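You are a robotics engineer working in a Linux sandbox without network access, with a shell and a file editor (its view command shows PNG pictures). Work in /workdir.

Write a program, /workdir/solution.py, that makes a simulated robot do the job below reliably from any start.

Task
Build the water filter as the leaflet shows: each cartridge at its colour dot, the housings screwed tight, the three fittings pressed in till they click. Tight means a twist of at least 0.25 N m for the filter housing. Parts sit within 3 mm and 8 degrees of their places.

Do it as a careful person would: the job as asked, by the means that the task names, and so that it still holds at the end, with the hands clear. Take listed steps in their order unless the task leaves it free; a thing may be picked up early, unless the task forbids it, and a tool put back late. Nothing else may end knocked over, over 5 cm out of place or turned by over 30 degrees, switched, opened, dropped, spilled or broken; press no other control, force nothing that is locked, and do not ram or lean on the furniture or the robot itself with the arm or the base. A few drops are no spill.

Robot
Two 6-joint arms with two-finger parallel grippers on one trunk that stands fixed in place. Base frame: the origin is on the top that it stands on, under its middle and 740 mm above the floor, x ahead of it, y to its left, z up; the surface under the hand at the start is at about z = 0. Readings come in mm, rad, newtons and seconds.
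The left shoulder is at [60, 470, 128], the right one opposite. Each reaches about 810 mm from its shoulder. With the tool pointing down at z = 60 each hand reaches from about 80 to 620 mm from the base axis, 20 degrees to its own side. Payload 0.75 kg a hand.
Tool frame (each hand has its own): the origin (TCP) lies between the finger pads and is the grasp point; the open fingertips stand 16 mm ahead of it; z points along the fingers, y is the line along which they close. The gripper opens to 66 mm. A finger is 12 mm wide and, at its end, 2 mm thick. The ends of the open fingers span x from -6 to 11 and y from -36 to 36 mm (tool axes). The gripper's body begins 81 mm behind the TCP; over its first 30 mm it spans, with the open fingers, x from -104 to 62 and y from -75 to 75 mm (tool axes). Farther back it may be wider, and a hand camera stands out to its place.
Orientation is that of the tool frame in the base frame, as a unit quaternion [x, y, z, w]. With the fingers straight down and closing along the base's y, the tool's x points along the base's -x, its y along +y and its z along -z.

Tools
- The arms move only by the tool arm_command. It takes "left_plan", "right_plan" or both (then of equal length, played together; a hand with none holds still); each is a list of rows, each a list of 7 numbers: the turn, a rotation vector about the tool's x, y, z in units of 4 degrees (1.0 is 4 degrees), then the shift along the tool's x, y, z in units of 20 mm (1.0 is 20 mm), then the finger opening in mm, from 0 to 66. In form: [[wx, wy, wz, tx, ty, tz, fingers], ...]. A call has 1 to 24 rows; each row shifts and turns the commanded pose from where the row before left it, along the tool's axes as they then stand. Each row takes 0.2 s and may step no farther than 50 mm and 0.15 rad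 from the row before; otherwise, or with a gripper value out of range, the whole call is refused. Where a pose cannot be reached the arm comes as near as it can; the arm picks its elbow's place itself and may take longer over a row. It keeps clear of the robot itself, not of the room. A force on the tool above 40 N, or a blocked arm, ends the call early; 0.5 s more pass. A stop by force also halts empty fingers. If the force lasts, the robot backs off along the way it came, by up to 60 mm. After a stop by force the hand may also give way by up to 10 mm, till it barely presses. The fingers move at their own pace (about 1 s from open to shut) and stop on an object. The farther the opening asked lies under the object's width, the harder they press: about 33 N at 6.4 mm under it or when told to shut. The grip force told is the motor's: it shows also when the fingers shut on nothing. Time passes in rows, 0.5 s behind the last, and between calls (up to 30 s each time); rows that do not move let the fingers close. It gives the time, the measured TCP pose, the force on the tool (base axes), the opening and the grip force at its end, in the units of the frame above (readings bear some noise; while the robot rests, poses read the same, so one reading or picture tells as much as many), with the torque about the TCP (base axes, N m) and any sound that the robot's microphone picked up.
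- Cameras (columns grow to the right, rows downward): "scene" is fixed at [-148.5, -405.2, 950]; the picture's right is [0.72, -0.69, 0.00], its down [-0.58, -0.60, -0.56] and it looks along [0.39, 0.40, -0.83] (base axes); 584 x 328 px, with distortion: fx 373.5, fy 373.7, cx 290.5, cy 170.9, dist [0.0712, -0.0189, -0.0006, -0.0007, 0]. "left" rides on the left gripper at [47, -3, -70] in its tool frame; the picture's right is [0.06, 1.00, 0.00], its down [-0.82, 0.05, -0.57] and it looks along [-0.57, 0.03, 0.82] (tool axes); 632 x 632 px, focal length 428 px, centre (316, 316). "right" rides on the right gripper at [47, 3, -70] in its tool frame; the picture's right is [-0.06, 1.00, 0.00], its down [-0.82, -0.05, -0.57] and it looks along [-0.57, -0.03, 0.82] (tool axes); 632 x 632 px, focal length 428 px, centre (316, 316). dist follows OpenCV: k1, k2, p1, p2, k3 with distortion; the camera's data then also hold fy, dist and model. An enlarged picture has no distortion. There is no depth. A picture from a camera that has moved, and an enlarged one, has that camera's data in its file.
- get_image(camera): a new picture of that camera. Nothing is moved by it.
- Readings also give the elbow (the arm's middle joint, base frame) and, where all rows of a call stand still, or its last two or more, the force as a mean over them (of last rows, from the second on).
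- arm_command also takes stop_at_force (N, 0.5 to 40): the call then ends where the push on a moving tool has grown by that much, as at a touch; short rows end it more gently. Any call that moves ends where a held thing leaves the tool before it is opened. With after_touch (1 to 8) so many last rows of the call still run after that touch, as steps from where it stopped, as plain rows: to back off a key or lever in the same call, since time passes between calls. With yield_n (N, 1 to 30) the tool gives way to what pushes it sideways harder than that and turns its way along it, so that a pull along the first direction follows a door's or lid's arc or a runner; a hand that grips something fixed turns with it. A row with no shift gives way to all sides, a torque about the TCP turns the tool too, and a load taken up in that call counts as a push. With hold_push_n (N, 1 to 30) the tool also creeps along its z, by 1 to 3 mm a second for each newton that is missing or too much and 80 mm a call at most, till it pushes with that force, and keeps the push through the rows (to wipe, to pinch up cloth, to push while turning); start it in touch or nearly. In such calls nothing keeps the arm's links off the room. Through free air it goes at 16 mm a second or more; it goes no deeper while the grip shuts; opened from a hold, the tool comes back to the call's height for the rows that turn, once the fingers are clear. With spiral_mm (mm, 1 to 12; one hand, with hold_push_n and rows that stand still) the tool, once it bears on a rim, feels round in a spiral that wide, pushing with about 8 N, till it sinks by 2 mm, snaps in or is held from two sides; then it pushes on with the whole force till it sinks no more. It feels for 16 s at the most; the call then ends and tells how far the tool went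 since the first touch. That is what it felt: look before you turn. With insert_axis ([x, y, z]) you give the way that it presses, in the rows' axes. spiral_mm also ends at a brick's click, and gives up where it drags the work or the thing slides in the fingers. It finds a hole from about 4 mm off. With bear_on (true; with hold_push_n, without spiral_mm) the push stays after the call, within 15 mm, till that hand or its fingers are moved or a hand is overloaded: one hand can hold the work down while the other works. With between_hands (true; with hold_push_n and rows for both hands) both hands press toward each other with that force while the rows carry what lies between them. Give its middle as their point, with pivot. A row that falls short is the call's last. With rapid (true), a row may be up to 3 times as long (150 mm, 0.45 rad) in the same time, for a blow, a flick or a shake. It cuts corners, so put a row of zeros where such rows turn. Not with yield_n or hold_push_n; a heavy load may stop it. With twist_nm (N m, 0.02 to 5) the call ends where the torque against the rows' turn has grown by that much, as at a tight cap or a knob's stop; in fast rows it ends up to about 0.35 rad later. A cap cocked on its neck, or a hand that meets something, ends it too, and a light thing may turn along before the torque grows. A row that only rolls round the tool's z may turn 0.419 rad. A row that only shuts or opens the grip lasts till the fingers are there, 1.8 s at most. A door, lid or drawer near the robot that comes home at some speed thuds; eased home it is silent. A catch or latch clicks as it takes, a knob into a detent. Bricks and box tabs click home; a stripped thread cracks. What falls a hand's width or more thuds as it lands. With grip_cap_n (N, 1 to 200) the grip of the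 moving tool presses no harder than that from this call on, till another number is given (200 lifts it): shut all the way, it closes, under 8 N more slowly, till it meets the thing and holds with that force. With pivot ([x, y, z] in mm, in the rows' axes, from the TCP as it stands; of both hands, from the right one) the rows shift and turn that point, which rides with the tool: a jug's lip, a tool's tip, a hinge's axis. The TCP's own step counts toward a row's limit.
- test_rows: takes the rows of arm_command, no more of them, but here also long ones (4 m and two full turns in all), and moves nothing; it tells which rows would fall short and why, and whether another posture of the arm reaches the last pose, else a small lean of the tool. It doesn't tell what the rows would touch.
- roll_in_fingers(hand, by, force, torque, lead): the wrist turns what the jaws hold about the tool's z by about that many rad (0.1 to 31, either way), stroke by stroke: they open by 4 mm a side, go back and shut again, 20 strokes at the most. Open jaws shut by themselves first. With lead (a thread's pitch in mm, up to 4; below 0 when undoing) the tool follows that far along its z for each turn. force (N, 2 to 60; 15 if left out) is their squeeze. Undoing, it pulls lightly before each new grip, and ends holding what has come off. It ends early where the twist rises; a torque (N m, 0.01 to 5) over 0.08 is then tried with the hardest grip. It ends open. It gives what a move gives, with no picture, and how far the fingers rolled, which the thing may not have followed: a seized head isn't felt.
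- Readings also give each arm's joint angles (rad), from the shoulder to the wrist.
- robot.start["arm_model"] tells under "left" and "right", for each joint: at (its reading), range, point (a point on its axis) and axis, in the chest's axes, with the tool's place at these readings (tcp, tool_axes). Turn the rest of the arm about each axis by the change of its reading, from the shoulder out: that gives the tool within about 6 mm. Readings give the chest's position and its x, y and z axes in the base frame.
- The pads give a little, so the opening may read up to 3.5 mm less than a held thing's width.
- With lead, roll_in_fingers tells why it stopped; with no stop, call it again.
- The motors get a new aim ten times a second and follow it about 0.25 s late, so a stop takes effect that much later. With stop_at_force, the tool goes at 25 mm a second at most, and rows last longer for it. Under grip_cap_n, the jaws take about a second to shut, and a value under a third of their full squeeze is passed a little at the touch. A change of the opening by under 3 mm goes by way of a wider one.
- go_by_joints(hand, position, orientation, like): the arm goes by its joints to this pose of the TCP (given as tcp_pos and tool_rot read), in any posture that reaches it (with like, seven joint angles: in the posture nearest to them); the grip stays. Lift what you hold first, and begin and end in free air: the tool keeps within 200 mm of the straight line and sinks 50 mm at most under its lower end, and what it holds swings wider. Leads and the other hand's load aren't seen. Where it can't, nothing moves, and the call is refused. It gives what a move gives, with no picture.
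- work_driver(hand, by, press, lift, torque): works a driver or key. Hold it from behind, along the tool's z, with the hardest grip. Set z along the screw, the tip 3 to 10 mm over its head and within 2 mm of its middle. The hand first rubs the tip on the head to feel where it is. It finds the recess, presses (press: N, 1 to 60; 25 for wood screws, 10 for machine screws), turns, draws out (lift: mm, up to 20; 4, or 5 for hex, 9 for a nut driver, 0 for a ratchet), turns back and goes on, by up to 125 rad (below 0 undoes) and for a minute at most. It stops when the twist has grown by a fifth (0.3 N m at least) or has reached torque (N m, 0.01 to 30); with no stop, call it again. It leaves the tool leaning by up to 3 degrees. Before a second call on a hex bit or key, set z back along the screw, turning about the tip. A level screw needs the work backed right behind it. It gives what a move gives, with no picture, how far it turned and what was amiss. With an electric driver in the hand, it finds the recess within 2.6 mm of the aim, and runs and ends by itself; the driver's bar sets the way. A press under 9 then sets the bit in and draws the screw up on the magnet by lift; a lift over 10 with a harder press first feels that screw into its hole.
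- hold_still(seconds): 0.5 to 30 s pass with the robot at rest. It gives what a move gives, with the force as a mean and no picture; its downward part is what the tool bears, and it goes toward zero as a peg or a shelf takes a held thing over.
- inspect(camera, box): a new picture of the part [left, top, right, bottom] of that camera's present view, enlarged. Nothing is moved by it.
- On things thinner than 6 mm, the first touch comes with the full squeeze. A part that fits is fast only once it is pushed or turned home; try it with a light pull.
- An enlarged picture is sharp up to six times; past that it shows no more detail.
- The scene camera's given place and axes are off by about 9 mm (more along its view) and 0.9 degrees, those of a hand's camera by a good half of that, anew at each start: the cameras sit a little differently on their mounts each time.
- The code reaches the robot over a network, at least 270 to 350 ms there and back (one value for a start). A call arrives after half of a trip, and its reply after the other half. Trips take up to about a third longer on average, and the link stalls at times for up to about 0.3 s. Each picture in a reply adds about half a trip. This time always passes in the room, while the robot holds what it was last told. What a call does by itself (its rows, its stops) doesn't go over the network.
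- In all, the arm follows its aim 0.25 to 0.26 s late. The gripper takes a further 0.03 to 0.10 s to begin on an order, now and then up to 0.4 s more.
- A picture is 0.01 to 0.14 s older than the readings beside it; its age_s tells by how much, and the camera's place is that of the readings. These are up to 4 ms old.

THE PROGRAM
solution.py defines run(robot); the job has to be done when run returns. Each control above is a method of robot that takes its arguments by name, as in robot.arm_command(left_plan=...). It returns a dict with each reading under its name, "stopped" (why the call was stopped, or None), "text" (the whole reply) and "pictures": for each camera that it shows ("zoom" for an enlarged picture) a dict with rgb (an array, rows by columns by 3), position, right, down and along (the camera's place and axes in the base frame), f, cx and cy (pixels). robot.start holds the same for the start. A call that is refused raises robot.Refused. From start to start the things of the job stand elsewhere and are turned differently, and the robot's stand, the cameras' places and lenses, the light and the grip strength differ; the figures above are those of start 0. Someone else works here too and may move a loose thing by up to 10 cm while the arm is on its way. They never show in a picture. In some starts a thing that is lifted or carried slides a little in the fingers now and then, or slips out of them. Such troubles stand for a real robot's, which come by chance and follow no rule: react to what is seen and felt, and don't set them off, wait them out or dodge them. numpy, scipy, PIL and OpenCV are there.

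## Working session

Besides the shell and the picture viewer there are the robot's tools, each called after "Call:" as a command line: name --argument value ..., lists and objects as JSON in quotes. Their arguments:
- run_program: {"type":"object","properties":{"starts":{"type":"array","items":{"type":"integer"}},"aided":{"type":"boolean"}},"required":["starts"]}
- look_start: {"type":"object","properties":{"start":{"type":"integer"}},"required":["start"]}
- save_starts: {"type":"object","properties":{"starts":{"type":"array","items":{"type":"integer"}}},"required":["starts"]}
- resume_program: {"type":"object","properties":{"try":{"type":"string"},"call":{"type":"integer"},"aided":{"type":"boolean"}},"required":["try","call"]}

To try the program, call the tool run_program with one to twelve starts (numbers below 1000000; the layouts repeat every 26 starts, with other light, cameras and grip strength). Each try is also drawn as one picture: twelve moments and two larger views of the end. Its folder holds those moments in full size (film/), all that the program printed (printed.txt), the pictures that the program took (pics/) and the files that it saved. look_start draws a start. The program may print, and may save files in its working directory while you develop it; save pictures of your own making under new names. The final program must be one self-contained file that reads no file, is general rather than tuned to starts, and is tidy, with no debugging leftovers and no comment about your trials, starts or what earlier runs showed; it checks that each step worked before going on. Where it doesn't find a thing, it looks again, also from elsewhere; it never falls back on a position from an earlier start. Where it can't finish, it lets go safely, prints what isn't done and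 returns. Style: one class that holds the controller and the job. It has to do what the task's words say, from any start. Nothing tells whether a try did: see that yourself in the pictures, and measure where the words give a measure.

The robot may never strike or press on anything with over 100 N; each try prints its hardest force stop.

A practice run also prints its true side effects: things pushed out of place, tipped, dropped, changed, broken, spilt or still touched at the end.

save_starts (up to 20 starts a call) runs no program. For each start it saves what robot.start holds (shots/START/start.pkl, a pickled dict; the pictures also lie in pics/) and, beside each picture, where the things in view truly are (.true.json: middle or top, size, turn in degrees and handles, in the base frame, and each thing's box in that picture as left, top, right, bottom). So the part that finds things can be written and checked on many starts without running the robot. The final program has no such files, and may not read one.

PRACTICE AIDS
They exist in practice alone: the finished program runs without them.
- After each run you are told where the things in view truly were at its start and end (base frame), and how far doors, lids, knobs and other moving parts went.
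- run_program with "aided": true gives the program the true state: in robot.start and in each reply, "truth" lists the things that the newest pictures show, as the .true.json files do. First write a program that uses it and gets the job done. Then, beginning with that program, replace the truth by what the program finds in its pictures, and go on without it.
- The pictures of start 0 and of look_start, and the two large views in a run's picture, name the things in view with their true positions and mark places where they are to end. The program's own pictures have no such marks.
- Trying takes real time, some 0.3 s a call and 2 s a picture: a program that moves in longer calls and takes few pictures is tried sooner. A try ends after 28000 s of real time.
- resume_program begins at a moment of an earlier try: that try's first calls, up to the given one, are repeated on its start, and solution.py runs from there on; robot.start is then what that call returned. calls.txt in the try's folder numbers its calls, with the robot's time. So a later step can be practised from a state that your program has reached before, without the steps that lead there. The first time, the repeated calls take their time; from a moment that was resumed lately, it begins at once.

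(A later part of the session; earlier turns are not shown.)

```bash
cd /workdir/dev; cat src/f_look.py src/g_plan.py src/h_act.py
```

```text
    # ---- looking

    def look(self, arm):
        """A view from the arm's camera. The camera's place in it is also the finest reading of the arm's pose."""
        picture = self.robot.get_image(camera=arm.name)["pictures"][arm.name]
        turn = Rotation.from_matrix(np.transpose([picture[key] for key in ("right", "down", "along")])).as_rotvec()
        reading = pose(turn, picture["position"]) @ inverse(arm.drawn.mount)
        arm.q, arm.picture = joints_for(arm.drawn, reading, 1), picture
        arm.trim = 0.8 * arm.trim + 0.2 * (reading - arm.reading)[:3, 3]
        arm.view = make_view(picture, self.tool(arm), arm.build.mount, arm.gap)
        return arm.view

    def viewpoints(self, arm, targets, distances, slant, count=600):
        """Random postures from which the camera has one of the targets just above the fingertips."""
        tilt, swing, roll = RANDOM.random((3, count)) ** [[0.5], [1], [1]] * [[slant], [2 * np.pi], [2 * np.pi]]
        cameras = (moved(RANDOM.choice(np.atleast_2d(targets), count)) @ spin(Z, swing) @ spin(X, np.pi - tilt) @ spin(Z, roll)
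                   @ moved(-np.outer(RANDOM.uniform(*distances, count), Z)) @ spin(X, -0.27))
        q = joints_for(arm.build, cameras @ inverse(arm.build.mount), 2)
        return q[joint_room(q) > 0.1]

    def only_clear(self, arm, postures, berth=20.0):
        return postures[self.leeway(arm, postures, arm.gap, self.bodies(arm), self.load(arm), 3) > berth]

    def tour(self, arm, postures):
        """Views from the postures, the nearest first."""
        postures = list(postures)
        while postures:
            self.travel(arm, postures.pop(norm((np.array(postures) - arm.q) * JOINT_REACH, axis=1).argmin()))
            yield self.look(arm)

    def sight_fingers(self, arm, pictures):
        views = [make_view(picture, np.eye(4), arm.build.mount, None) for picture in pictures]
        fit = max((fit_pose(views, finger_outline(WIDE_OPEN), np.eye(4), arm.build.mount, BUILD_SPREAD[7] * share)
                   for share in (1, 1, 0.3)), key=lambda fit: fit.quality)
        return make_sighting(arm.name, None, views[0], fit, (0.002, 0.1))

    def sight_base(self, arm, view):
        """The base's fit in a view from an arm that is not yet calibrated, or None."""
        guesses = likely_poses([view], BASE, BASE.rests[0], np.array([50, -300]), np.array([600, 300]), 2)
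        fits = [fit_pose([view], BASE.shape, T @ spin(Z, half), T, (0.04, 0.04, 0.04, 6, 6, 12))
                for _, T in guesses for half in (0, np.pi)]
        fits = [fit for fit in fits if fit.quality > 0.6 and fit.count > 300]
        return max(fits, key=lambda fit: fit.quality + colour_score([view], BASE.shape, fit.pose) / 2, default=None)

    def calibrate(self):
        """Learns the true build of both arms and where their cameras sit, from many views of the base."""
        sightings, base = {}, None
        for arm in self.arms:
            self.park(arm)
        for arm, wanted in ((self.left, 8), (self.right, 9), (self.left, 9)):
            self.park(self.other(arm))
            pictures, strays = [], 0
            while len(used := [s.q for s in sightings.values() if s.hand == arm.name and s.q is not None]) < wanted:
                if len(pictures) > 2 * wanted or strays > 2:
                    raise Setback("the base is not to be seen at rest")
                if base is None or not used:
                    choice = self.viewpoints(arm, (290, 0, 0) if base is None else base[:3, 3], (400, 480), 0.5, 3000)
                else:
                    choice = self.viewpoints(arm, apply(base, NECKS) / 2 + base[:3, 3] / 2, (220, 420), 0.75, 4000)
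                choice = self.only_clear(arm, choice[:400], 38 if len(used) < 3 else 20)
                novelty = norm((choice[:, None] - np.array(used + [arm.q])) * (4, 3, 2, 1.5, 1.5, 0.6), axis=-1).min(1)
                self.travel(arm, choice[np.argmax(novelty * bool(pictures) - norm((choice - arm.q) * JOINT_REACH, axis=1) / 400)])
                view = self.look(arm)
                pictures.append(arm.picture)
                if len(used) in (0, 5):
                    sightings[arm.name] = self.sight_fingers(arm, pictures[-6:])
                    view = make_view(arm.picture, self.tool(arm), inverse(sightings[arm.name].pose), arm.gap)
                fit = self.sight_base(arm, view)
                if fit and base is None:
                    base = levelled(fit.pose)
                if fit and (abs(twist(inverse(base) @ fit.pose)) > np.repeat((0.35, 110 if len(used) < 4 else 20), 3)).any():
                    strays += 1
                elif fit:
                    sightings[len(sightings)] = make_sighting(arm.name, arm.q, view, fit, (0.0005, 0.15))
                    builds, base, misses = calibrate(list(sightings.values()), base)
                    self.left.build, self.right.build = builds.values()
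        if np.sort(misses)[-3] > 8 or misses[-1] > 8:
            raise Setback("the views of the base do not agree")
        self.base = self.note(BASE, base)

    def note(self, kind, T):
        self.things.append(Record(kind=kind, pose=T, seat=None, not_at=[]))
        return self.things[-1]

    def survey(self, arm, count=7):
        """Views from above that together cover the arm's side of the table, most of it twice."""
        self.park(self.other(arm))
        spots = np.array(box(range(-40, 721, 40), -arm.build.side * np.arange(-20, 621, 40), (0, 100)), float)
        spots = spots[clearance(spots, FIXTURES) > 0]
        choice = self.only_clear(arm, self.viewpoints(arm, spots[spots[:, 2] == 0], (400, 470), 0.3, 1000))
        cameras = tool_pose(arm.build, choice) @ arm.build.mount
        covers = pixel(arm.view.free, project(arm.view, apply(inverse(cameras), spots)))
        covers &= angle_between(cameras[:, None, :3, 3] - spots, Z) < 0.65
        wanted, chosen = np.ones(len(spots)), []
        for _ in range(count):
            chosen.append(np.argmax(covers @ wanted))
            wanted[covers[chosen[-1]]] *= 0.25
            covers[chosen[-1]] = False
        return list(self.tour(arm, choice[chosen]))


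    def past_others(self, views, thing):
        """Tells the views what may hide a thing from them, and where they show things that are known already."""
        hands = [(hand_shape(round(arm.gap)), self.tool(arm)) for arm in self.arms]
        for view in views:
            fresh = [hand for arm, hand in zip(self.arms, hands[::-1]) if arm.view is view]
            view.hidden_by, vacant = self.bodies(but=[thing], keep_out=False) + fresh, view.free.astype(np.uint8)
            for other in self.things:
                if other is not thing and other.kind.name not in ("base", "board", "bar", "spout"):
                    blot_out(vacant, view, apply(self.where(other), other.kind.points))
            view.vacant = vacant > 0
        return views

    def can_rest(self, thing, T):
        """Whether a thing at T would lie on something, and not inside it."""
        if thing.kind.name not in PARTS:
            return True
        points = apply(T, [thing.kind.shape.middle * Z, *thing.kind.points])
        room = np.minimum(clearance(points, self.bodies(but=[thing], keep_out=False)), points[:, 2])
        return room[0] > -3 and room.min() < 7 and (room < -5).mean() < 0.3

    def discover(self, views, thing, low, high):
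        """Searches the views for a thing between the corners low and high. Says whether it was found."""
        kind, views = thing.kind, self.past_others(views, thing)
        low, high = np.maximum(low, self.table[0]), np.minimum(high, self.table[1])
        guesses = [T for rest in kind.rests for _, T in likely_poses(views, kind, rest, low, np.maximum(high, low + 30), 7)
                   if self.can_rest(thing, T)]
        fits = [fit_resting(views, kind, T) for T in sorted(guesses, key=lambda T: -promise(views, kind, T))[:5]]
        alike = [place(self.where(other), kind.shape.middle) for other in self.things if other.kind is kind and other is not thing]
        fits = [fit for fit in fits if fit.merit > LEAST_MERIT and self.can_rest(thing, fit.pose) and all(
            norm(place(fit.pose, kind.shape.middle) - middle) > 0.8 * np.ptp(kind.points[:, 1]) for middle in alike + thing.not_at)]
        say('discover', kind.name, [(round(f.merit, 2), place(f.pose, kind.shape.middle).round()) for f in sorted(fits, key=lambda f: -f.merit)[:3]])
        if fits:
            thing.pose = max(fits, key=lambda fit: fit.merit).pose
        return bool(fits)

    def take_stock(self):
        """Finds the walls and everything on the table."""
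        kinds = [LEAFLET, BOARD, BOARD, HOUSING, HOUSING, HOUSING, *CARTRIDGES.values(), SEAL, SEAL, SEAL, ELBOW, SPOUT, STOPPER]
        missing, views = [self.note(kind, NOWHERE) for kind in kinds], []
        for _ in range(3):
            views += self.survey(self.left) + self.survey(self.right)
            self.table = np.array([(-60, table_edge(views, 1, -520, -700)),
                                   (table_edge(views, 0, 670, 800), table_edge(views, 1, 560, 720))])
            missing = [thing for thing in missing if not self.discover(views, thing, *self.table)]
            if all(thing.kind is STOPPER or thing.kind is ELBOW for thing in missing):
                break
        self.walls[:2], self.keep_out = self.table[1], []
        boards = [thing.pose for thing in self.things if thing.kind is BOARD]
        for seal in [thing.pose[:3, 3] for thing in self.things if thing.kind is SEAL]:
            if seal[2] > (BOARD_TOP + BAR_TOP) / 2:
                board = levelled(min(boards, key=lambda T: norm(T[:3, 3] - seal)))
                self.note(BAR, moved((seal - board[:3, 3]) * (1, 1, 0)) @ board)

    def views_of(self, arm, thing, count, distances, slant=0.7):
        """Views of where a thing is thought to be, from different sides."""
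        points = apply(self.where(thing), RANDOM.permutation(thing.kind.points)[:12])
        choice = self.only_clear(arm, self.viewpoints(arm, points.mean(0), distances, slant, 3000)[:250])
        eyes = (tool_pose(arm.build, choice) @ arm.build.mount)[:, :3, 3]
        rays = np.linspace(points, eyes[:, None], 40)[3:-4]
        worth = 3 * (clearance(rays, self.bodies(arm, [thing], False), 5.0) > 3).all(0).mean(1)
        worth = worth - norm((choice - arm.q) * JOINT_REACH, axis=1) / 1500 - norm(eyes - points.mean(0), axis=1) / 300
        chosen = []
        for _ in range(min(count, len(choice))):
            chosen.append(np.argmax(worth))
            worth -= 1.5 * ramp(angle_between(eyes - points.mean(0), eyes[chosen[-1]] - points.mean(0)), 0.7, 0)
            worth -= norm((choice - choice[chosen[-1]]) * JOINT_REACH, axis=1) / 1000
        if not chosen and distances[1] < 500:
            return self.views_of(arm, thing, count, np.add(distances, 80), slant + 0.15)
        if not chosen:
            raise Setback(f"there is no place to look at the {thing.kind.name} from")
        return self.past_others(list(self.tour(arm, choice[chosen])), thing)

    def nearer(self, thing):
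        """The arm on a thing's side of the table; the other is parked."""
        arm = self.left if self.where(thing)[1, 3] > 0 else self.right
        self.park(self.other(arm))
        return arm

    def confirm(self, thing):
        """Looks closely at where a loose thing is thought to be. Says whether it is there or near."""
        views, middle = self.views_of(self.nearer(thing), thing, 2, (160, 260)), place(thing.pose, thing.kind.shape.middle)
        fit = fit_resting(views, thing.kind, thing.pose)
        if fit.merit < 1.5 * LEAST_MERIT and self.discover(views, thing, middle[:2] - 60, middle[:2] + 60):
            fit = max(fit, fit_resting(views, thing.kind, thing.pose), key=lambda fit: fit.merit)
        thing.pose = fit.pose
        return fit.merit > 1.25 * LEAST_MERIT

    def locate(self, thing):
        """Finds a loose thing: where it was, else round there, else anywhere on the table."""
        if thing.pose is not NOWHERE:
            if self.confirm(thing):
                return
            views, spot = self.views_of(self.nearer(thing), thing, 3, (340, 450), 0.5), thing.pose[:2, 3]
            if self.discover(views, thing, spot - 200, spot + 200) and self.confirm(thing):
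                return
        for _ in range(2):
            views, thing.not_at = self.survey(self.left) + self.survey(self.right), []
            while len(thing.not_at) < 3 and self.discover(views, thing, *self.table):
                if self.confirm(thing):
                    thing.not_at = []
                    return
                thing.not_at.append(place(thing.pose, thing.kind.shape.middle))
        thing.pose = NOWHERE
        raise Setback(f"the {thing.kind.name} is nowhere to be seen")

    def see_hold(self, arm, views):
        """Finds how the held part sits in the fingers."""
        tool, views = self.tool(arm), self.past_others(views, arm.held)
        fits = []
        for wider in (1, 2.5, 2.5):
            fits.append(fit_thing(views, arm.held.kind, tool @ arm.hold, tool @ moved(10 * Z),
                                  np.multiply((0.04, 0.1, 0.04, 2.5, 0.4, 2.5), wider)))
            if fits[-1].merit > 1.5 * LEAST_MERIT:
                break
        fit = max(fits, key=lambda fit: fit.merit)
        if fit.merit > LEAST_MERIT:
            say('hold', twist(inverse(tool) @ fit.pose @ inverse(arm.hold)) * [57, 57, 57, 1, 1, 1])
            arm.hold = inverse(tool) @ fit.pose

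    def see_base(self, views, spot):
        """Finds the base anew round one of its spots, as it stands loose."""
        guess, views = levelled(self.base.pose), self.past_others(views, self.base)
        for wider in (1, 3):
            fit = fit_thing(views, BASE, guess, guess @ moved(spot), (0.003, 0.003, 0.02 * wider, 3 * wider, 3 * wider, 1))
            if fit.merit > LEAST_MERIT:
                say('base', place(fit.pose, spot) - place(self.base.pose, spot))
                self.base.pose = fit.pose
                return
        raise Setback("the base is not where it was")

    # ---- choosing grips

    def rate(self, arm, tools, widths, shifts, thing):
        """The cost of each tool pose for gripping a thing that is moved by the shifts; infinite where it won't do."""
        ways = [tools, tools @ moved(-14 * Z), tools @ STAND_OFF, *(moved(shift) @ tools for shift in shifts)]
        q, bodies = joints_for(arm.build, np.array(ways), 2), self.bodies(but=[thing])
        inside = np.where(np.ptp(q, axis=0).max(-1) < 1.2, joint_room(q).min(0), -1)
        comfort = np.where(inside > 0, 4.0, 0)
        for width, postures in itertools.product(set(widths), q):
            some = np.flatnonzero((widths == width) & (comfort > 1))
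            room, need = self.rooms(arm, postures[some], opening_for(width), bodies, far=26.0)
            comfort[some] = np.minimum(comfort[some], (room / need).min(1))
        lean = angle_between(tools[:, :3, 2], -Z)
        costs = 2 * ramp(inside, 0.25, 0) + 5 * ramp(comfort, 4, 1) ** 2 + 1.5 * lean ** 2
        return np.where(comfort > 1, costs + self.whim * RANDOM.random(len(costs)), np.inf)

    def way_out(self, thing):
        """The shifts by which a thing comes free: straight up, or first out from under what hangs over it."""
        points, bodies = apply(thing.pose, thing.kind.points), self.bodies(but=[thing])
        least = min(clearance(points + 4 * Z, bodies).min(), 3) - 0.5
        for length in (0, 30, 70, 120, 170):
            ways = [np.array([4 * Z, 4 * Z + aside, 45 * Z + aside]) for aside in length * spin(Z, SPINS[:24 if length else 1])[:, :3, 0]]
            rooms = np.array([clearance(points + np.linspace(way[:2], way[1:], 25).reshape(-1, 1, 3), bodies).min(1) for way in ways])
            if (rooms.min(1) > least).any():
                return ways[np.argmax(np.where(rooms.min(1) > least, rooms.mean(1), -np.inf))][0 if length else 2:]
        return np.array([45 * Z])

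    def seating_costs(self, arm, thing, seat, tools, widths):
        return self.rate(arm, self.base.pose @ moved(thing.kind.drop * Z) @ seat @ tools, widths,
                         [(thing.kind.hover + 20) * Z], thing)

    def ending_costs(self, arm, thing, seat):
        """For each grip in the part's table, the cost of seating it with that grip."""
        table = grip_table(thing.kind.name)
        least = np.full(table.groups.max() + 1, np.inf)
        np.minimum.at(least, table.groups, self.seating_costs(arm, thing, seat, table.tools, table.widths))
        return least[table.groups] + table.costs

    def meeting(self, thing, grips):
        """A pose in which both arms can hold a part, each with its (arm, tool, width); None if there is none."""
        poses = pose(Rotation.random(2500, random_state=RANDOM).as_rotvec(), RANDOM.uniform((170, -130, 170), (430, 130, 340), (2500, 3)))
        poses = poses @ moved(-thing.kind.shape.middle)
        postures = [joints_for(arm.build, np.array([poses @ tool, poses @ tool @ STAND_OFF]), 2) for arm, tool, _ in grips]
        inside = joint_room(np.concatenate(postures)).min(0)
        costs = poses[:, 2, 3] / 200 + 2 * ramp(inside, 0.4, 0) + sum(abs(q[0, :, 3:]).sum(1) for q in postures) / 4
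        for i in [i for i in np.argsort(costs) if inside[i] > 0.1][:60]:
            if all(self.leeway(arm, q[:, i], opening_for(width), self.bodies(but=[thing])
                               + self.arm_bodies(self.other(arm), others[0, i], width)[1:],
                               apply(inverse(tool), thing.kind.points), 3).min() > 20
                   for (arm, tool, width), q, others in zip(grips, postures, postures[::-1])):
                return poses[i]
        return None

    def passing(self, thing, grip, costs):
        """The best way to pass a part on from a grip, given the other hand's costs: (cost, index, pose) or None."""
        table, (arm, tool, width) = grip_table(thing.kind.name), grip
        choice = partners(table, np.flatnonzero(costs < np.inf), tool, width)
        costs = costs + 1.5 * (1 + table.tools[:, :3, 2] @ tool[:3, 2])
        for i in sorted(choice, key=lambda i: costs[i])[:8]:
            T = self.meeting(thing, [grip, (self.other(arm), table.tools[i], table.widths[i])])
            if T is not None:
                return costs[i], i, T
        return None

    def passing_twice(self, thing, grip, costs):
        """As passing, but such that the first hand can take the part back with a grip of finite cost."""
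        table = grip_table(thing.kind.name)
        between, choice = np.full(len(costs), np.inf), partners(table, np.arange(len(costs)), *grip[1:])
        for i in np.argsort(costs + RANDOM.random(len(costs)))[:5]:
            some = partners(table, choice, table.tools[i], table.widths[i])
            between[some] = np.minimum(between[some], costs[i] + table.costs[some] + table.tools[some, :3, 2] @ table.tools[i, :3, 2])
        return self.passing(thing, grip, between)

    def first_grip(self, thing, endings, shifts):
        """The arm and the grip with which to pick a part up, so that it is seated with the fewest changes of hand."""
        table = grip_table(thing.kind.name)
        picks = np.array([self.rate(arm, thing.pose @ table.tools, table.widths, shifts, thing) + table.costs for arm in self.arms])
        totals = picks + [endings[arm.name] for arm in self.arms]
        order = [divmod(k, picks.shape[1]) for k in np.argsort(picks + 2 * RANDOM.random(picks.shape), axis=None)[:14] if picks.flat[k] < np.inf]
        say('grips', (picks < np.inf).sum(1), [(e < np.inf).sum() for e in endings.values()], (totals < np.inf).sum(1), totals.min())
        for changes, (k, i) in itertools.product((1, 2), order):
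            arm = self.arms[k]
            last = endings[self.other(arm).name if changes == 1 else arm.name]
            if picks[k, i] + 10 * changes + last.min() < totals.min() - 3:
                way = (self.passing if changes == 1 else self.passing_twice)(thing, (arm, table.tools[i], table.widths[i]), last)
                totals[k, i] = min(totals[k, i], picks[k, i] + 10 * changes + (way[0] if way else np.inf))
        if totals.min() == np.inf:
            raise Setback(f"there is no way to grip the {thing.kind.name}")
        k, i = divmod(totals.argmin(), totals.shape[1])
        say('pick', self.arms[k].name, table.widths[i], 'cost', picks[k, i], totals.min(), 'lean', np.degrees(angle_between((thing.pose @ table.tools[i])[:3, 2], -Z)), shifts[-1])
        return self.arms[k], i

    # ---- handling

    def grip(self, arm, thing, tool, width):
        """From the stand-off, shuts the fingers on a thing."""
        T = self.where(thing) @ tool
        self.settle(arm, T @ moved(-22 * Z), within=1.5)
        self.slide(arm, T, 6, free=False)
        if norm(place(inverse(T) @ self.tool(arm), 10 * Z) - 10 * Z) > 1.5:
            self.slide(arm, T, 6, free=False)
        say('at grip', twist(inverse(T) @ self.tool(arm)) * [57, 57, 57, 1, 1, 1])
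        self.set_fingers(arm, 0)
        say('gap', arm.gap, 'of', width)
        if not width - 4.5 < arm.gap < width + 2:
            self.let_go(arm, opening_for(max(width, arm.gap)))
            raise Setback(f"the fingers missed the {thing.kind.name}")

    def let_go(self, arm, opening=None):
        """Opens the fingers and draws them back."""
        if arm.held:
            arm.held.pose, arm.held = self.where(arm.held), None
        self.set_fingers(arm, opening or opening_for(arm.width))
        self.slide(arm, self.tool(arm) @ STAND_OFF, 8)

    def check_grip(self, arm):
        if arm.gap < arm.width - 5:
            say('lost', arm.gap, arm.width)
            thing, T = arm.held, self.where(arm.held)
            thing.pose, arm.held = moved(place(T, thing.kind.shape.middle) * (1, 1, 0)) @ thing.kind.rests[0], None
            raise Setback(f"the {thing.kind.name} has slipped out of the fingers")

    def pick_up(self, thing, endings):
        shifts, table = self.way_out(thing), grip_table(thing.kind.name)
        arm, i = self.first_grip(thing, endings, shifts)
        self.park(self.other(arm))
        self.set_fingers(arm, opening_for(table.widths[i]))
        self.travel(arm, self.reach(arm, thing.pose @ table.tools[i] @ STAND_OFF))
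        fit = fit_resting(self.past_others([self.look(arm)], thing), thing.kind, thing.pose, 2)
        if fit.merit < LEAST_MERIT:
            raise Setback(f"the {thing.kind.name} is not where it was")
        thing.pose = fit.pose
        self.grip(arm, thing, table.tools[i], table.widths[i])
        arm.held, arm.hold, arm.width, start = thing, inverse(table.tools[i]), table.widths[i], self.tool(arm)
        for shift in shifts:
            self.slide(arm, moved(shift) @ start, 8, free=False)
        self.check_grip(arm)

    def hand_over(self, giver, index, T):
        """Passes the held part, at the pose T, into the other hand."""
        taker, thing = self.other(giver), giver.held
        tool, width = grip_table(thing.kind.name).tools[index], grip_table(thing.kind.name).widths[index]
        self.park(taker)
        self.set_fingers(taker, opening_for(width))
        self.travel(giver, self.reach(giver, T @ inverse(giver.hold)))
        self.check_grip(giver)
        self.see_hold(giver, [self.look(giver)])
        self.travel(taker, self.reach(taker, self.where(thing) @ tool @ STAND_OFF))
        self.check_grip(giver)
        self.see_hold(giver, [self.look(taker)])
        self.grip(taker, thing, tool, width)
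        taker.held, taker.hold, taker.width, giver.held = thing, inverse(tool), width, None
        self.let_go(giver)
        self.check_grip(taker)

    def carrying(self, arm, seat, height):
        """The tool pose that has the held part so high over its seat."""
        return self.base.pose @ moved(height * Z) @ seat @ inverse(arm.hold)

    def offset(self, arm, seat):
        """Where the held part is from its seat, in the base's axes."""
        return (inverse(self.base.pose) @ self.where(arm.held) - seat)[:3, 3]

    def sight_seat(self, arm, seat):
        self.check_grip(arm)
        view = self.look(arm)
        self.see_hold(arm, [view])
        self.see_base([view], seat[:3, 3])
        say('offset', self.offset(arm, seat))

    def align(self, arm, seat, height):
        """Brings the held part's end right over its seat."""
        for _ in range(6):
            miss = self.offset(arm, seat) - height * Z
            say('miss', miss)
            if norm(miss[:2]) < 0.4 and abs(miss[2]) < 1:
                return
            self.nudge(arm, arm.hold[:3, 3], -self.base.pose[:3, :3] @ miss)
            self.look(arm)

    def lower(self, arm, seat, height):
        """Lowers the held part toward a height over its seat. Gives the height that it came to."""
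        self.slide(arm, self.carrying(arm, seat, height), 3, free=False)
        say('lowered to', height, self.offset(arm, seat), arm.force)
        return self.offset(arm, seat)[2]

    def enter(self, arm, seat):
        """Brings the held part over its seat and a little way onto its neck, spigot or port."""
        hover, entry = arm.held.kind.hover, arm.held.kind.entry
        self.park(self.other(arm))
        self.travel(arm, self.reach(arm, self.carrying(arm, seat, hover + 20)))
        snap(self, 'hover')
        self.sight_seat(arm, seat)
        self.settle(arm, self.carrying(arm, seat, hover + 4), arm.hold[:3, 3], 1.5)
        for attempt in range(7):
            aside = moved(min(attempt // 2, 2) * 0.7 * spin(Z, 2.4 * attempt)[:3, 0]) @ seat
            self.settle(arm, self.carrying(arm, aside, entry + 4), arm.hold[:3, 3], 1.5)
            self.sight_seat(arm, seat)
            self.settle(arm, self.carrying(arm, aside, entry + 2.5), arm.hold[:3, 3], 1.0)
            if self.lower(arm, aside, entry - 8) < entry - 5:
                return
        raise Setback(f"the {arm.held.kind.name} does not go in")
```

```bash
cd /workdir/dev; cat build.py wrap.py m3.py m4.py fake.py; ls . ../runs
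```

```text
#!/usr/bin/env python3
"""build.py final | build.py MAINFILE [run tag]: writes solution.py"""
import sys,glob,re,pickle,base64,zlib
src=''.join(open(f).read() for f in sorted(glob.glob('/workdir/dev/src/*.py')))
if sys.argv[1]=='final':
    src=''.join(l for l in src.splitlines(True) if not re.match(r'\s*(say|snap|keep)\(',l))
else:
    src+=open('/workdir/dev/wrap.py').read()
    if len(sys.argv)>2:
        S=[s for s in pickle.load(open(sys.argv[2] if '.pkl' in sys.argv[2] else f'/workdir/runs/{sys.argv[2]}/log.pkl','rb'))['snaps'] if s[1]==sys.argv[3] or str(s[0])==sys.argv[3]][0]
        src+=f"import base64, zlib\nSTATE = zlib.decompress(base64.b64decode({base64.b64encode(zlib.compress(S[2]))!r}))\n"; print('resume at call',S[0])
    else: src+="STATE = None\n"
    src+=open('/workdir/dev/'+sys.argv[1]).read()
open('/workdir/solution.py','w').write(src); compile(src,'solution.py','exec'); print(len(src.splitlines()),'lines')


# ======================= development wrapper (not part of the final program)
import pickle, time, traceback, copy
np.set_printoptions(legacy='1.25', precision=2, suppress=True, linewidth=200)
LOG = dict(calls=[], views=[], events=[], snaps=[], fits=[])
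JOB = []
def say(*a):
    LOG['events'].append(f"[{len(LOG['calls'])}] " + ' '.join(f'{x:.2f}' if isinstance(x, (float, np.floating)) else str(x) for x in a))
def keep(views, kind, guess, fit):
    by = [f.name for f in traceback.extract_stack()[-5:-2]]
    if 'discover' in by: return
    LOG['fits'].append(dict(views=[getattr(v, 'index', -1) for v in views], kind=kind.name, guess=guess, pose=fit.pose, merit=fit.merit, by=by, call=len(LOG['calls'])))
    m = place(fit.pose, kind.shape.middle); tr = getattr(JOB[0].robot, 'truth', None) if JOB else None
    tr = [np.array(t['centre']) - m for t in tr or [] if t['name'].endswith(kind.name.split()[-1])]
    say(f"fit#{len(LOG['fits']) - 1}", kind.name, f'm{fit.merit:.2f} q{fit.quality:.2f} n{fit.count}', (m - place(guess, kind.shape.middle)).round(1), 'true-' + str(min(tr, key=norm).round(1)) if tr else '')
class Tap:
    def __init__(s, robot): s._r = robot; s.start = robot.start; s.Refused = robot.Refused; s.truth = None
    def __getattr__(s, name):
        def f(**k):
            t = time.time(); r = getattr(s._r, name)(**k)
            if r.get('truth'): s.truth = r['truth']
            extra = ' | '.join(l for l in r['text'].split('\n') if not l.startswith(('left_', 'right_', 'chest', 'left joints', 'right joints', 'clock')))
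            LOG['calls'].append(dict(name=name, args={a: (len(b) if 'plan' in a else b) for a, b in k.items()}, dt=time.time() - t, extra=extra,
                r={a: b for a, b in r.items() if a not in ('pictures', 'text')}, aim={a.name: a.aim for a in JOB[0].arms}, bias={a.name: a.bias.copy() for a in JOB[0].arms},
                pics={c: {a: b for a, b in p.items() if a != 'rgb'} for c, p in r.get('pictures', {}).items()}))
            if name != 'get_image' and extra.strip(' |'): say('  robot:', extra[:400])
            return r
        return f
_look = FilterBuilder.look
def look(self, arm):
    v = _look(self, arm); v.index = len(LOG['views'])
    LOG['views'].append(dict(call=len(LOG['calls']), hand=arm.name, q=arm.q, tool=self.tool(arm), mount=arm.build.mount, gap=arm.gap, reading=arm.reading,
        by=[f.name for f in traceback.extract_stack()[-6:-1]]))
    return v
FilterBuilder.look = look
KINDS = {k.name: k for k in [v for v in globals().values() if isinstance(v, Record) and hasattr(v, 'rests')] + list(CARTRIDGES.values())}
class Pk(pickle.Pickler):
    def persistent_id(s, o): return o.name if isinstance(o, Record) and hasattr(o, 'rests') else None
class Un(pickle.Unpickler):
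    def persistent_load(s, n): return KINDS[n]
def snap(job, tag):
    import io
    d = {k: v for k, v in vars(job).items() if k not in ('robot', 'left', 'right', 'heard')}
    d['arms'] = [Record(**{k: v for k, v in vars(a).items() if k not in ('view', 'picture')}) for a in job.arms]
    b = io.BytesIO(); Pk(b).dump(d); LOG['snaps'].append((len(LOG['calls']), tag, b.getvalue())); say('SNAP', tag)
def restore(job, data):
    import io
    fresh = job.left; vars(job).update(Un(io.BytesIO(data)).load()); job.left, job.right = job.arms
    for a in job.arms:
        a.view = None
        for k, v in vars(fresh).items(): vars(a).setdefault(k, v)
def run(robot):
    t0, c0 = time.time(), time.process_time(); job = FilterBuilder(Tap(robot)); JOB.append(job)
    try: main(job)
    except Exception: say(traceback.format_exc()); print(traceback.format_exc().splitlines()[-1][-150:])
    finally:
        snap(job, 'end')
        print(f"calls {len(LOG['calls'])} pics {len(LOG['views'])} real {time.time() - t0:.0f} cpu {time.process_time() - c0:.0f}")
        pickle.dump(LOG, open('log.pkl', 'wb')); open('events.txt', 'w').write('\n'.join(LOG['events']) + '\n')
def fetch(job,thing,seat):
    job.locate(thing)
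    endings={a.name:job.ending_costs(a,thing,seat) for a in job.arms}
    job.pick_up(thing,endings); arm=[a for a in job.arms if a.held][0]
    seats=seat@spin(Z,SPINS); c=job.seating_costs(arm,thing,seats,inverse(arm.hold),np.full(24,arm.width)); seat=seats[c.argmin()]; say('seat cost',c.min())
    job.enter(arm,seat); return arm,seat
def main(job):
    job.calibrate(); job.take_stock(); snap(job,'stock')
    for thing,neck in zip([t for t in job.things if t.kind is SEAL],NECKS):
        arm,seat=fetch(job,thing,moved(neck)); job.lower(arm,seat,4); job.let_go(arm); thing.seat=seat
    snap(job,'seals')
    for k,neck in zip(CARTRIDGES.values(),NECKS):
        thing=[t for t in job.things if t.kind is k][0]
        arm,seat=fetch(job,thing,moved(neck)); job.lower(arm,seat,8); job.lower(arm,seat,-3); job.let_go(arm); thing.seat=seat
    snap(job,'cartridges')
    thing=[t for t in job.things if t.kind is HOUSING][0]
    arm,seat=fetch(job,thing,moved(NECKS[1]))
def main(job):
    restore(job,STATE); job.read(job.robot.start); arm=job.left
    T=inverse(job.base.pose)@job.where(arm.held); seat=moved(min(NECKS,key=lambda n:norm(n-T[:3,3])))@spin(Z,np.arctan2(T[1,0],T[0,0]))
    job.sight_seat(arm,seat)
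    for k in range(8):
        say('=====')
        job.slide(arm,moved((26-job.offset(arm,seat)[2])*Z)@job.tool(arm),free=False)
        job.slide(arm,job.carrying(arm,moved(RANDOM.normal(0,3,3))@seat,36))
        job.settle(arm,job.carrying(arm,seat,20),arm.hold[:3,3]); job.sight_seat(arm,seat)
        job.align(arm,seat,18)
        job.nudge(arm,arm.hold[:3,3],-8*Z); job.look(arm)
        say('RESULT',job.offset(arm,seat),arm.force)
"""kinematic stand-in for the robot, to try code paths offline"""
import os; os.environ['PARTS']='abcdefghijk'
from lib import *
import lib
exec(open('/workdir/dev/wrap.py').read(),vars(lib)); from lib import *
class Fake:
    class Refused(Exception): pass
    def __init__(s):
        s.T={h:pose(np.pi*Y,(340,-170*SIDE[h],240)) for h in SIDE}; s.gap={h:66 for h in SIDE}; s.start=s.reply(); s.rows=0
    def reply(s):
        r=dict(stopped=None,text='')
        for h in SIDE: r.update({h+'_tool_rot':Rotation.from_matrix(s.T[h][:3,:3]).as_quat(),h+'_tcp_pos':s.T[h][:3,3],h+'_finger_gap':s.gap[h],h+'_contact_force':[0]*3,h+'_ft_torque':[0]*3})
        return r
    def arm_command(s,**k):
        for h in SIDE:
            for r in k.get(h+'_plan',[]): s.T[h]=s.T[h]@pose(np.radians(4)*np.array(r[:3]),20*np.array(r[3:6])); s.gap[h]=r[6]; s.rows+=1
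        return s.reply()
    def go_by_joints(s,hand,position,orientation,like):
        s.T[hand]=pose(Rotation.from_quat(orientation).as_rotvec(),position); return s.reply()
def loadrun(run):
    L=pickle.load(open(f'/workdir/runs/{run}/log.pkl','rb')); L['run']=run
    L['files']=[f for f in sorted(glob.glob(f'/workdir/runs/{run}/pics/*.png'),key=lambda f:int(os.path.basename(f).split('_')[0])) if not os.path.basename(f).startswith('000') and 'scene' not in f and 'zoom' not in f]
    return L
def getview(L,i):
    d=L['views'][i]; p=dict(L['calls'][d['call']-1]['pics'][d['hand']]); p['rgb']=cv2.imread(L['files'][i-len(L['views'])])[...,::-1]
    v=make_view(p,d['tool'],d['mount'],d['gap']); v.index=i; v.hand=d['hand']; return v
def getjob(L,tag='end'):
    job=FilterBuilder(Fake()); restore(job,[s for s in L['snaps'] if tag in(s[1],s[0])][0][2]); return job
def truth(L,last=False):
    seen={}
    for c in L['calls']:
        for t in c['r'].get('truth') or []:
            seen[(t['name'],tuple(np.round(np.array(t['centre'])/3)))]=t
    return list(seen.values())
.:
build.py
cal1.py
cal2.py
cal3.py
cal4.py
d2.py
d3.py
d4.py
dims.py
e1.py
e2.py
e3.py
e4.py
e5.py
e6.py
f1.py
f2.py
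fake.py
fr1.py
fr2.py
fr3.py
geo1.py
geo2.py
k0.py
lib.py
m1.py
m2.py
m3.py
m4.py
off.py
s1.py
s2.py
s3.py
s4.py
s5.py
s6.py
s7.py
s8.py
s9.py
src
t1.py
t2.py
t3.py
vf.py
wrap.py

../runs:
003_start0
004_start0
004_start26
005_start0
006_start0
007_start14
007_start19
007_start40
008_start14
009_start14
010_start19
011_start11
011_start12
011_start17
011_start2
011_start24
011_start8
012_start11
012_start12
012_start13
012_start17
012_start2
012_start24
012_start25
012_start8
013_start17
013_start8
014_start2
014_start25
014_start8
015_start8
016_start30
016_start8
017_start8
018_start8
```

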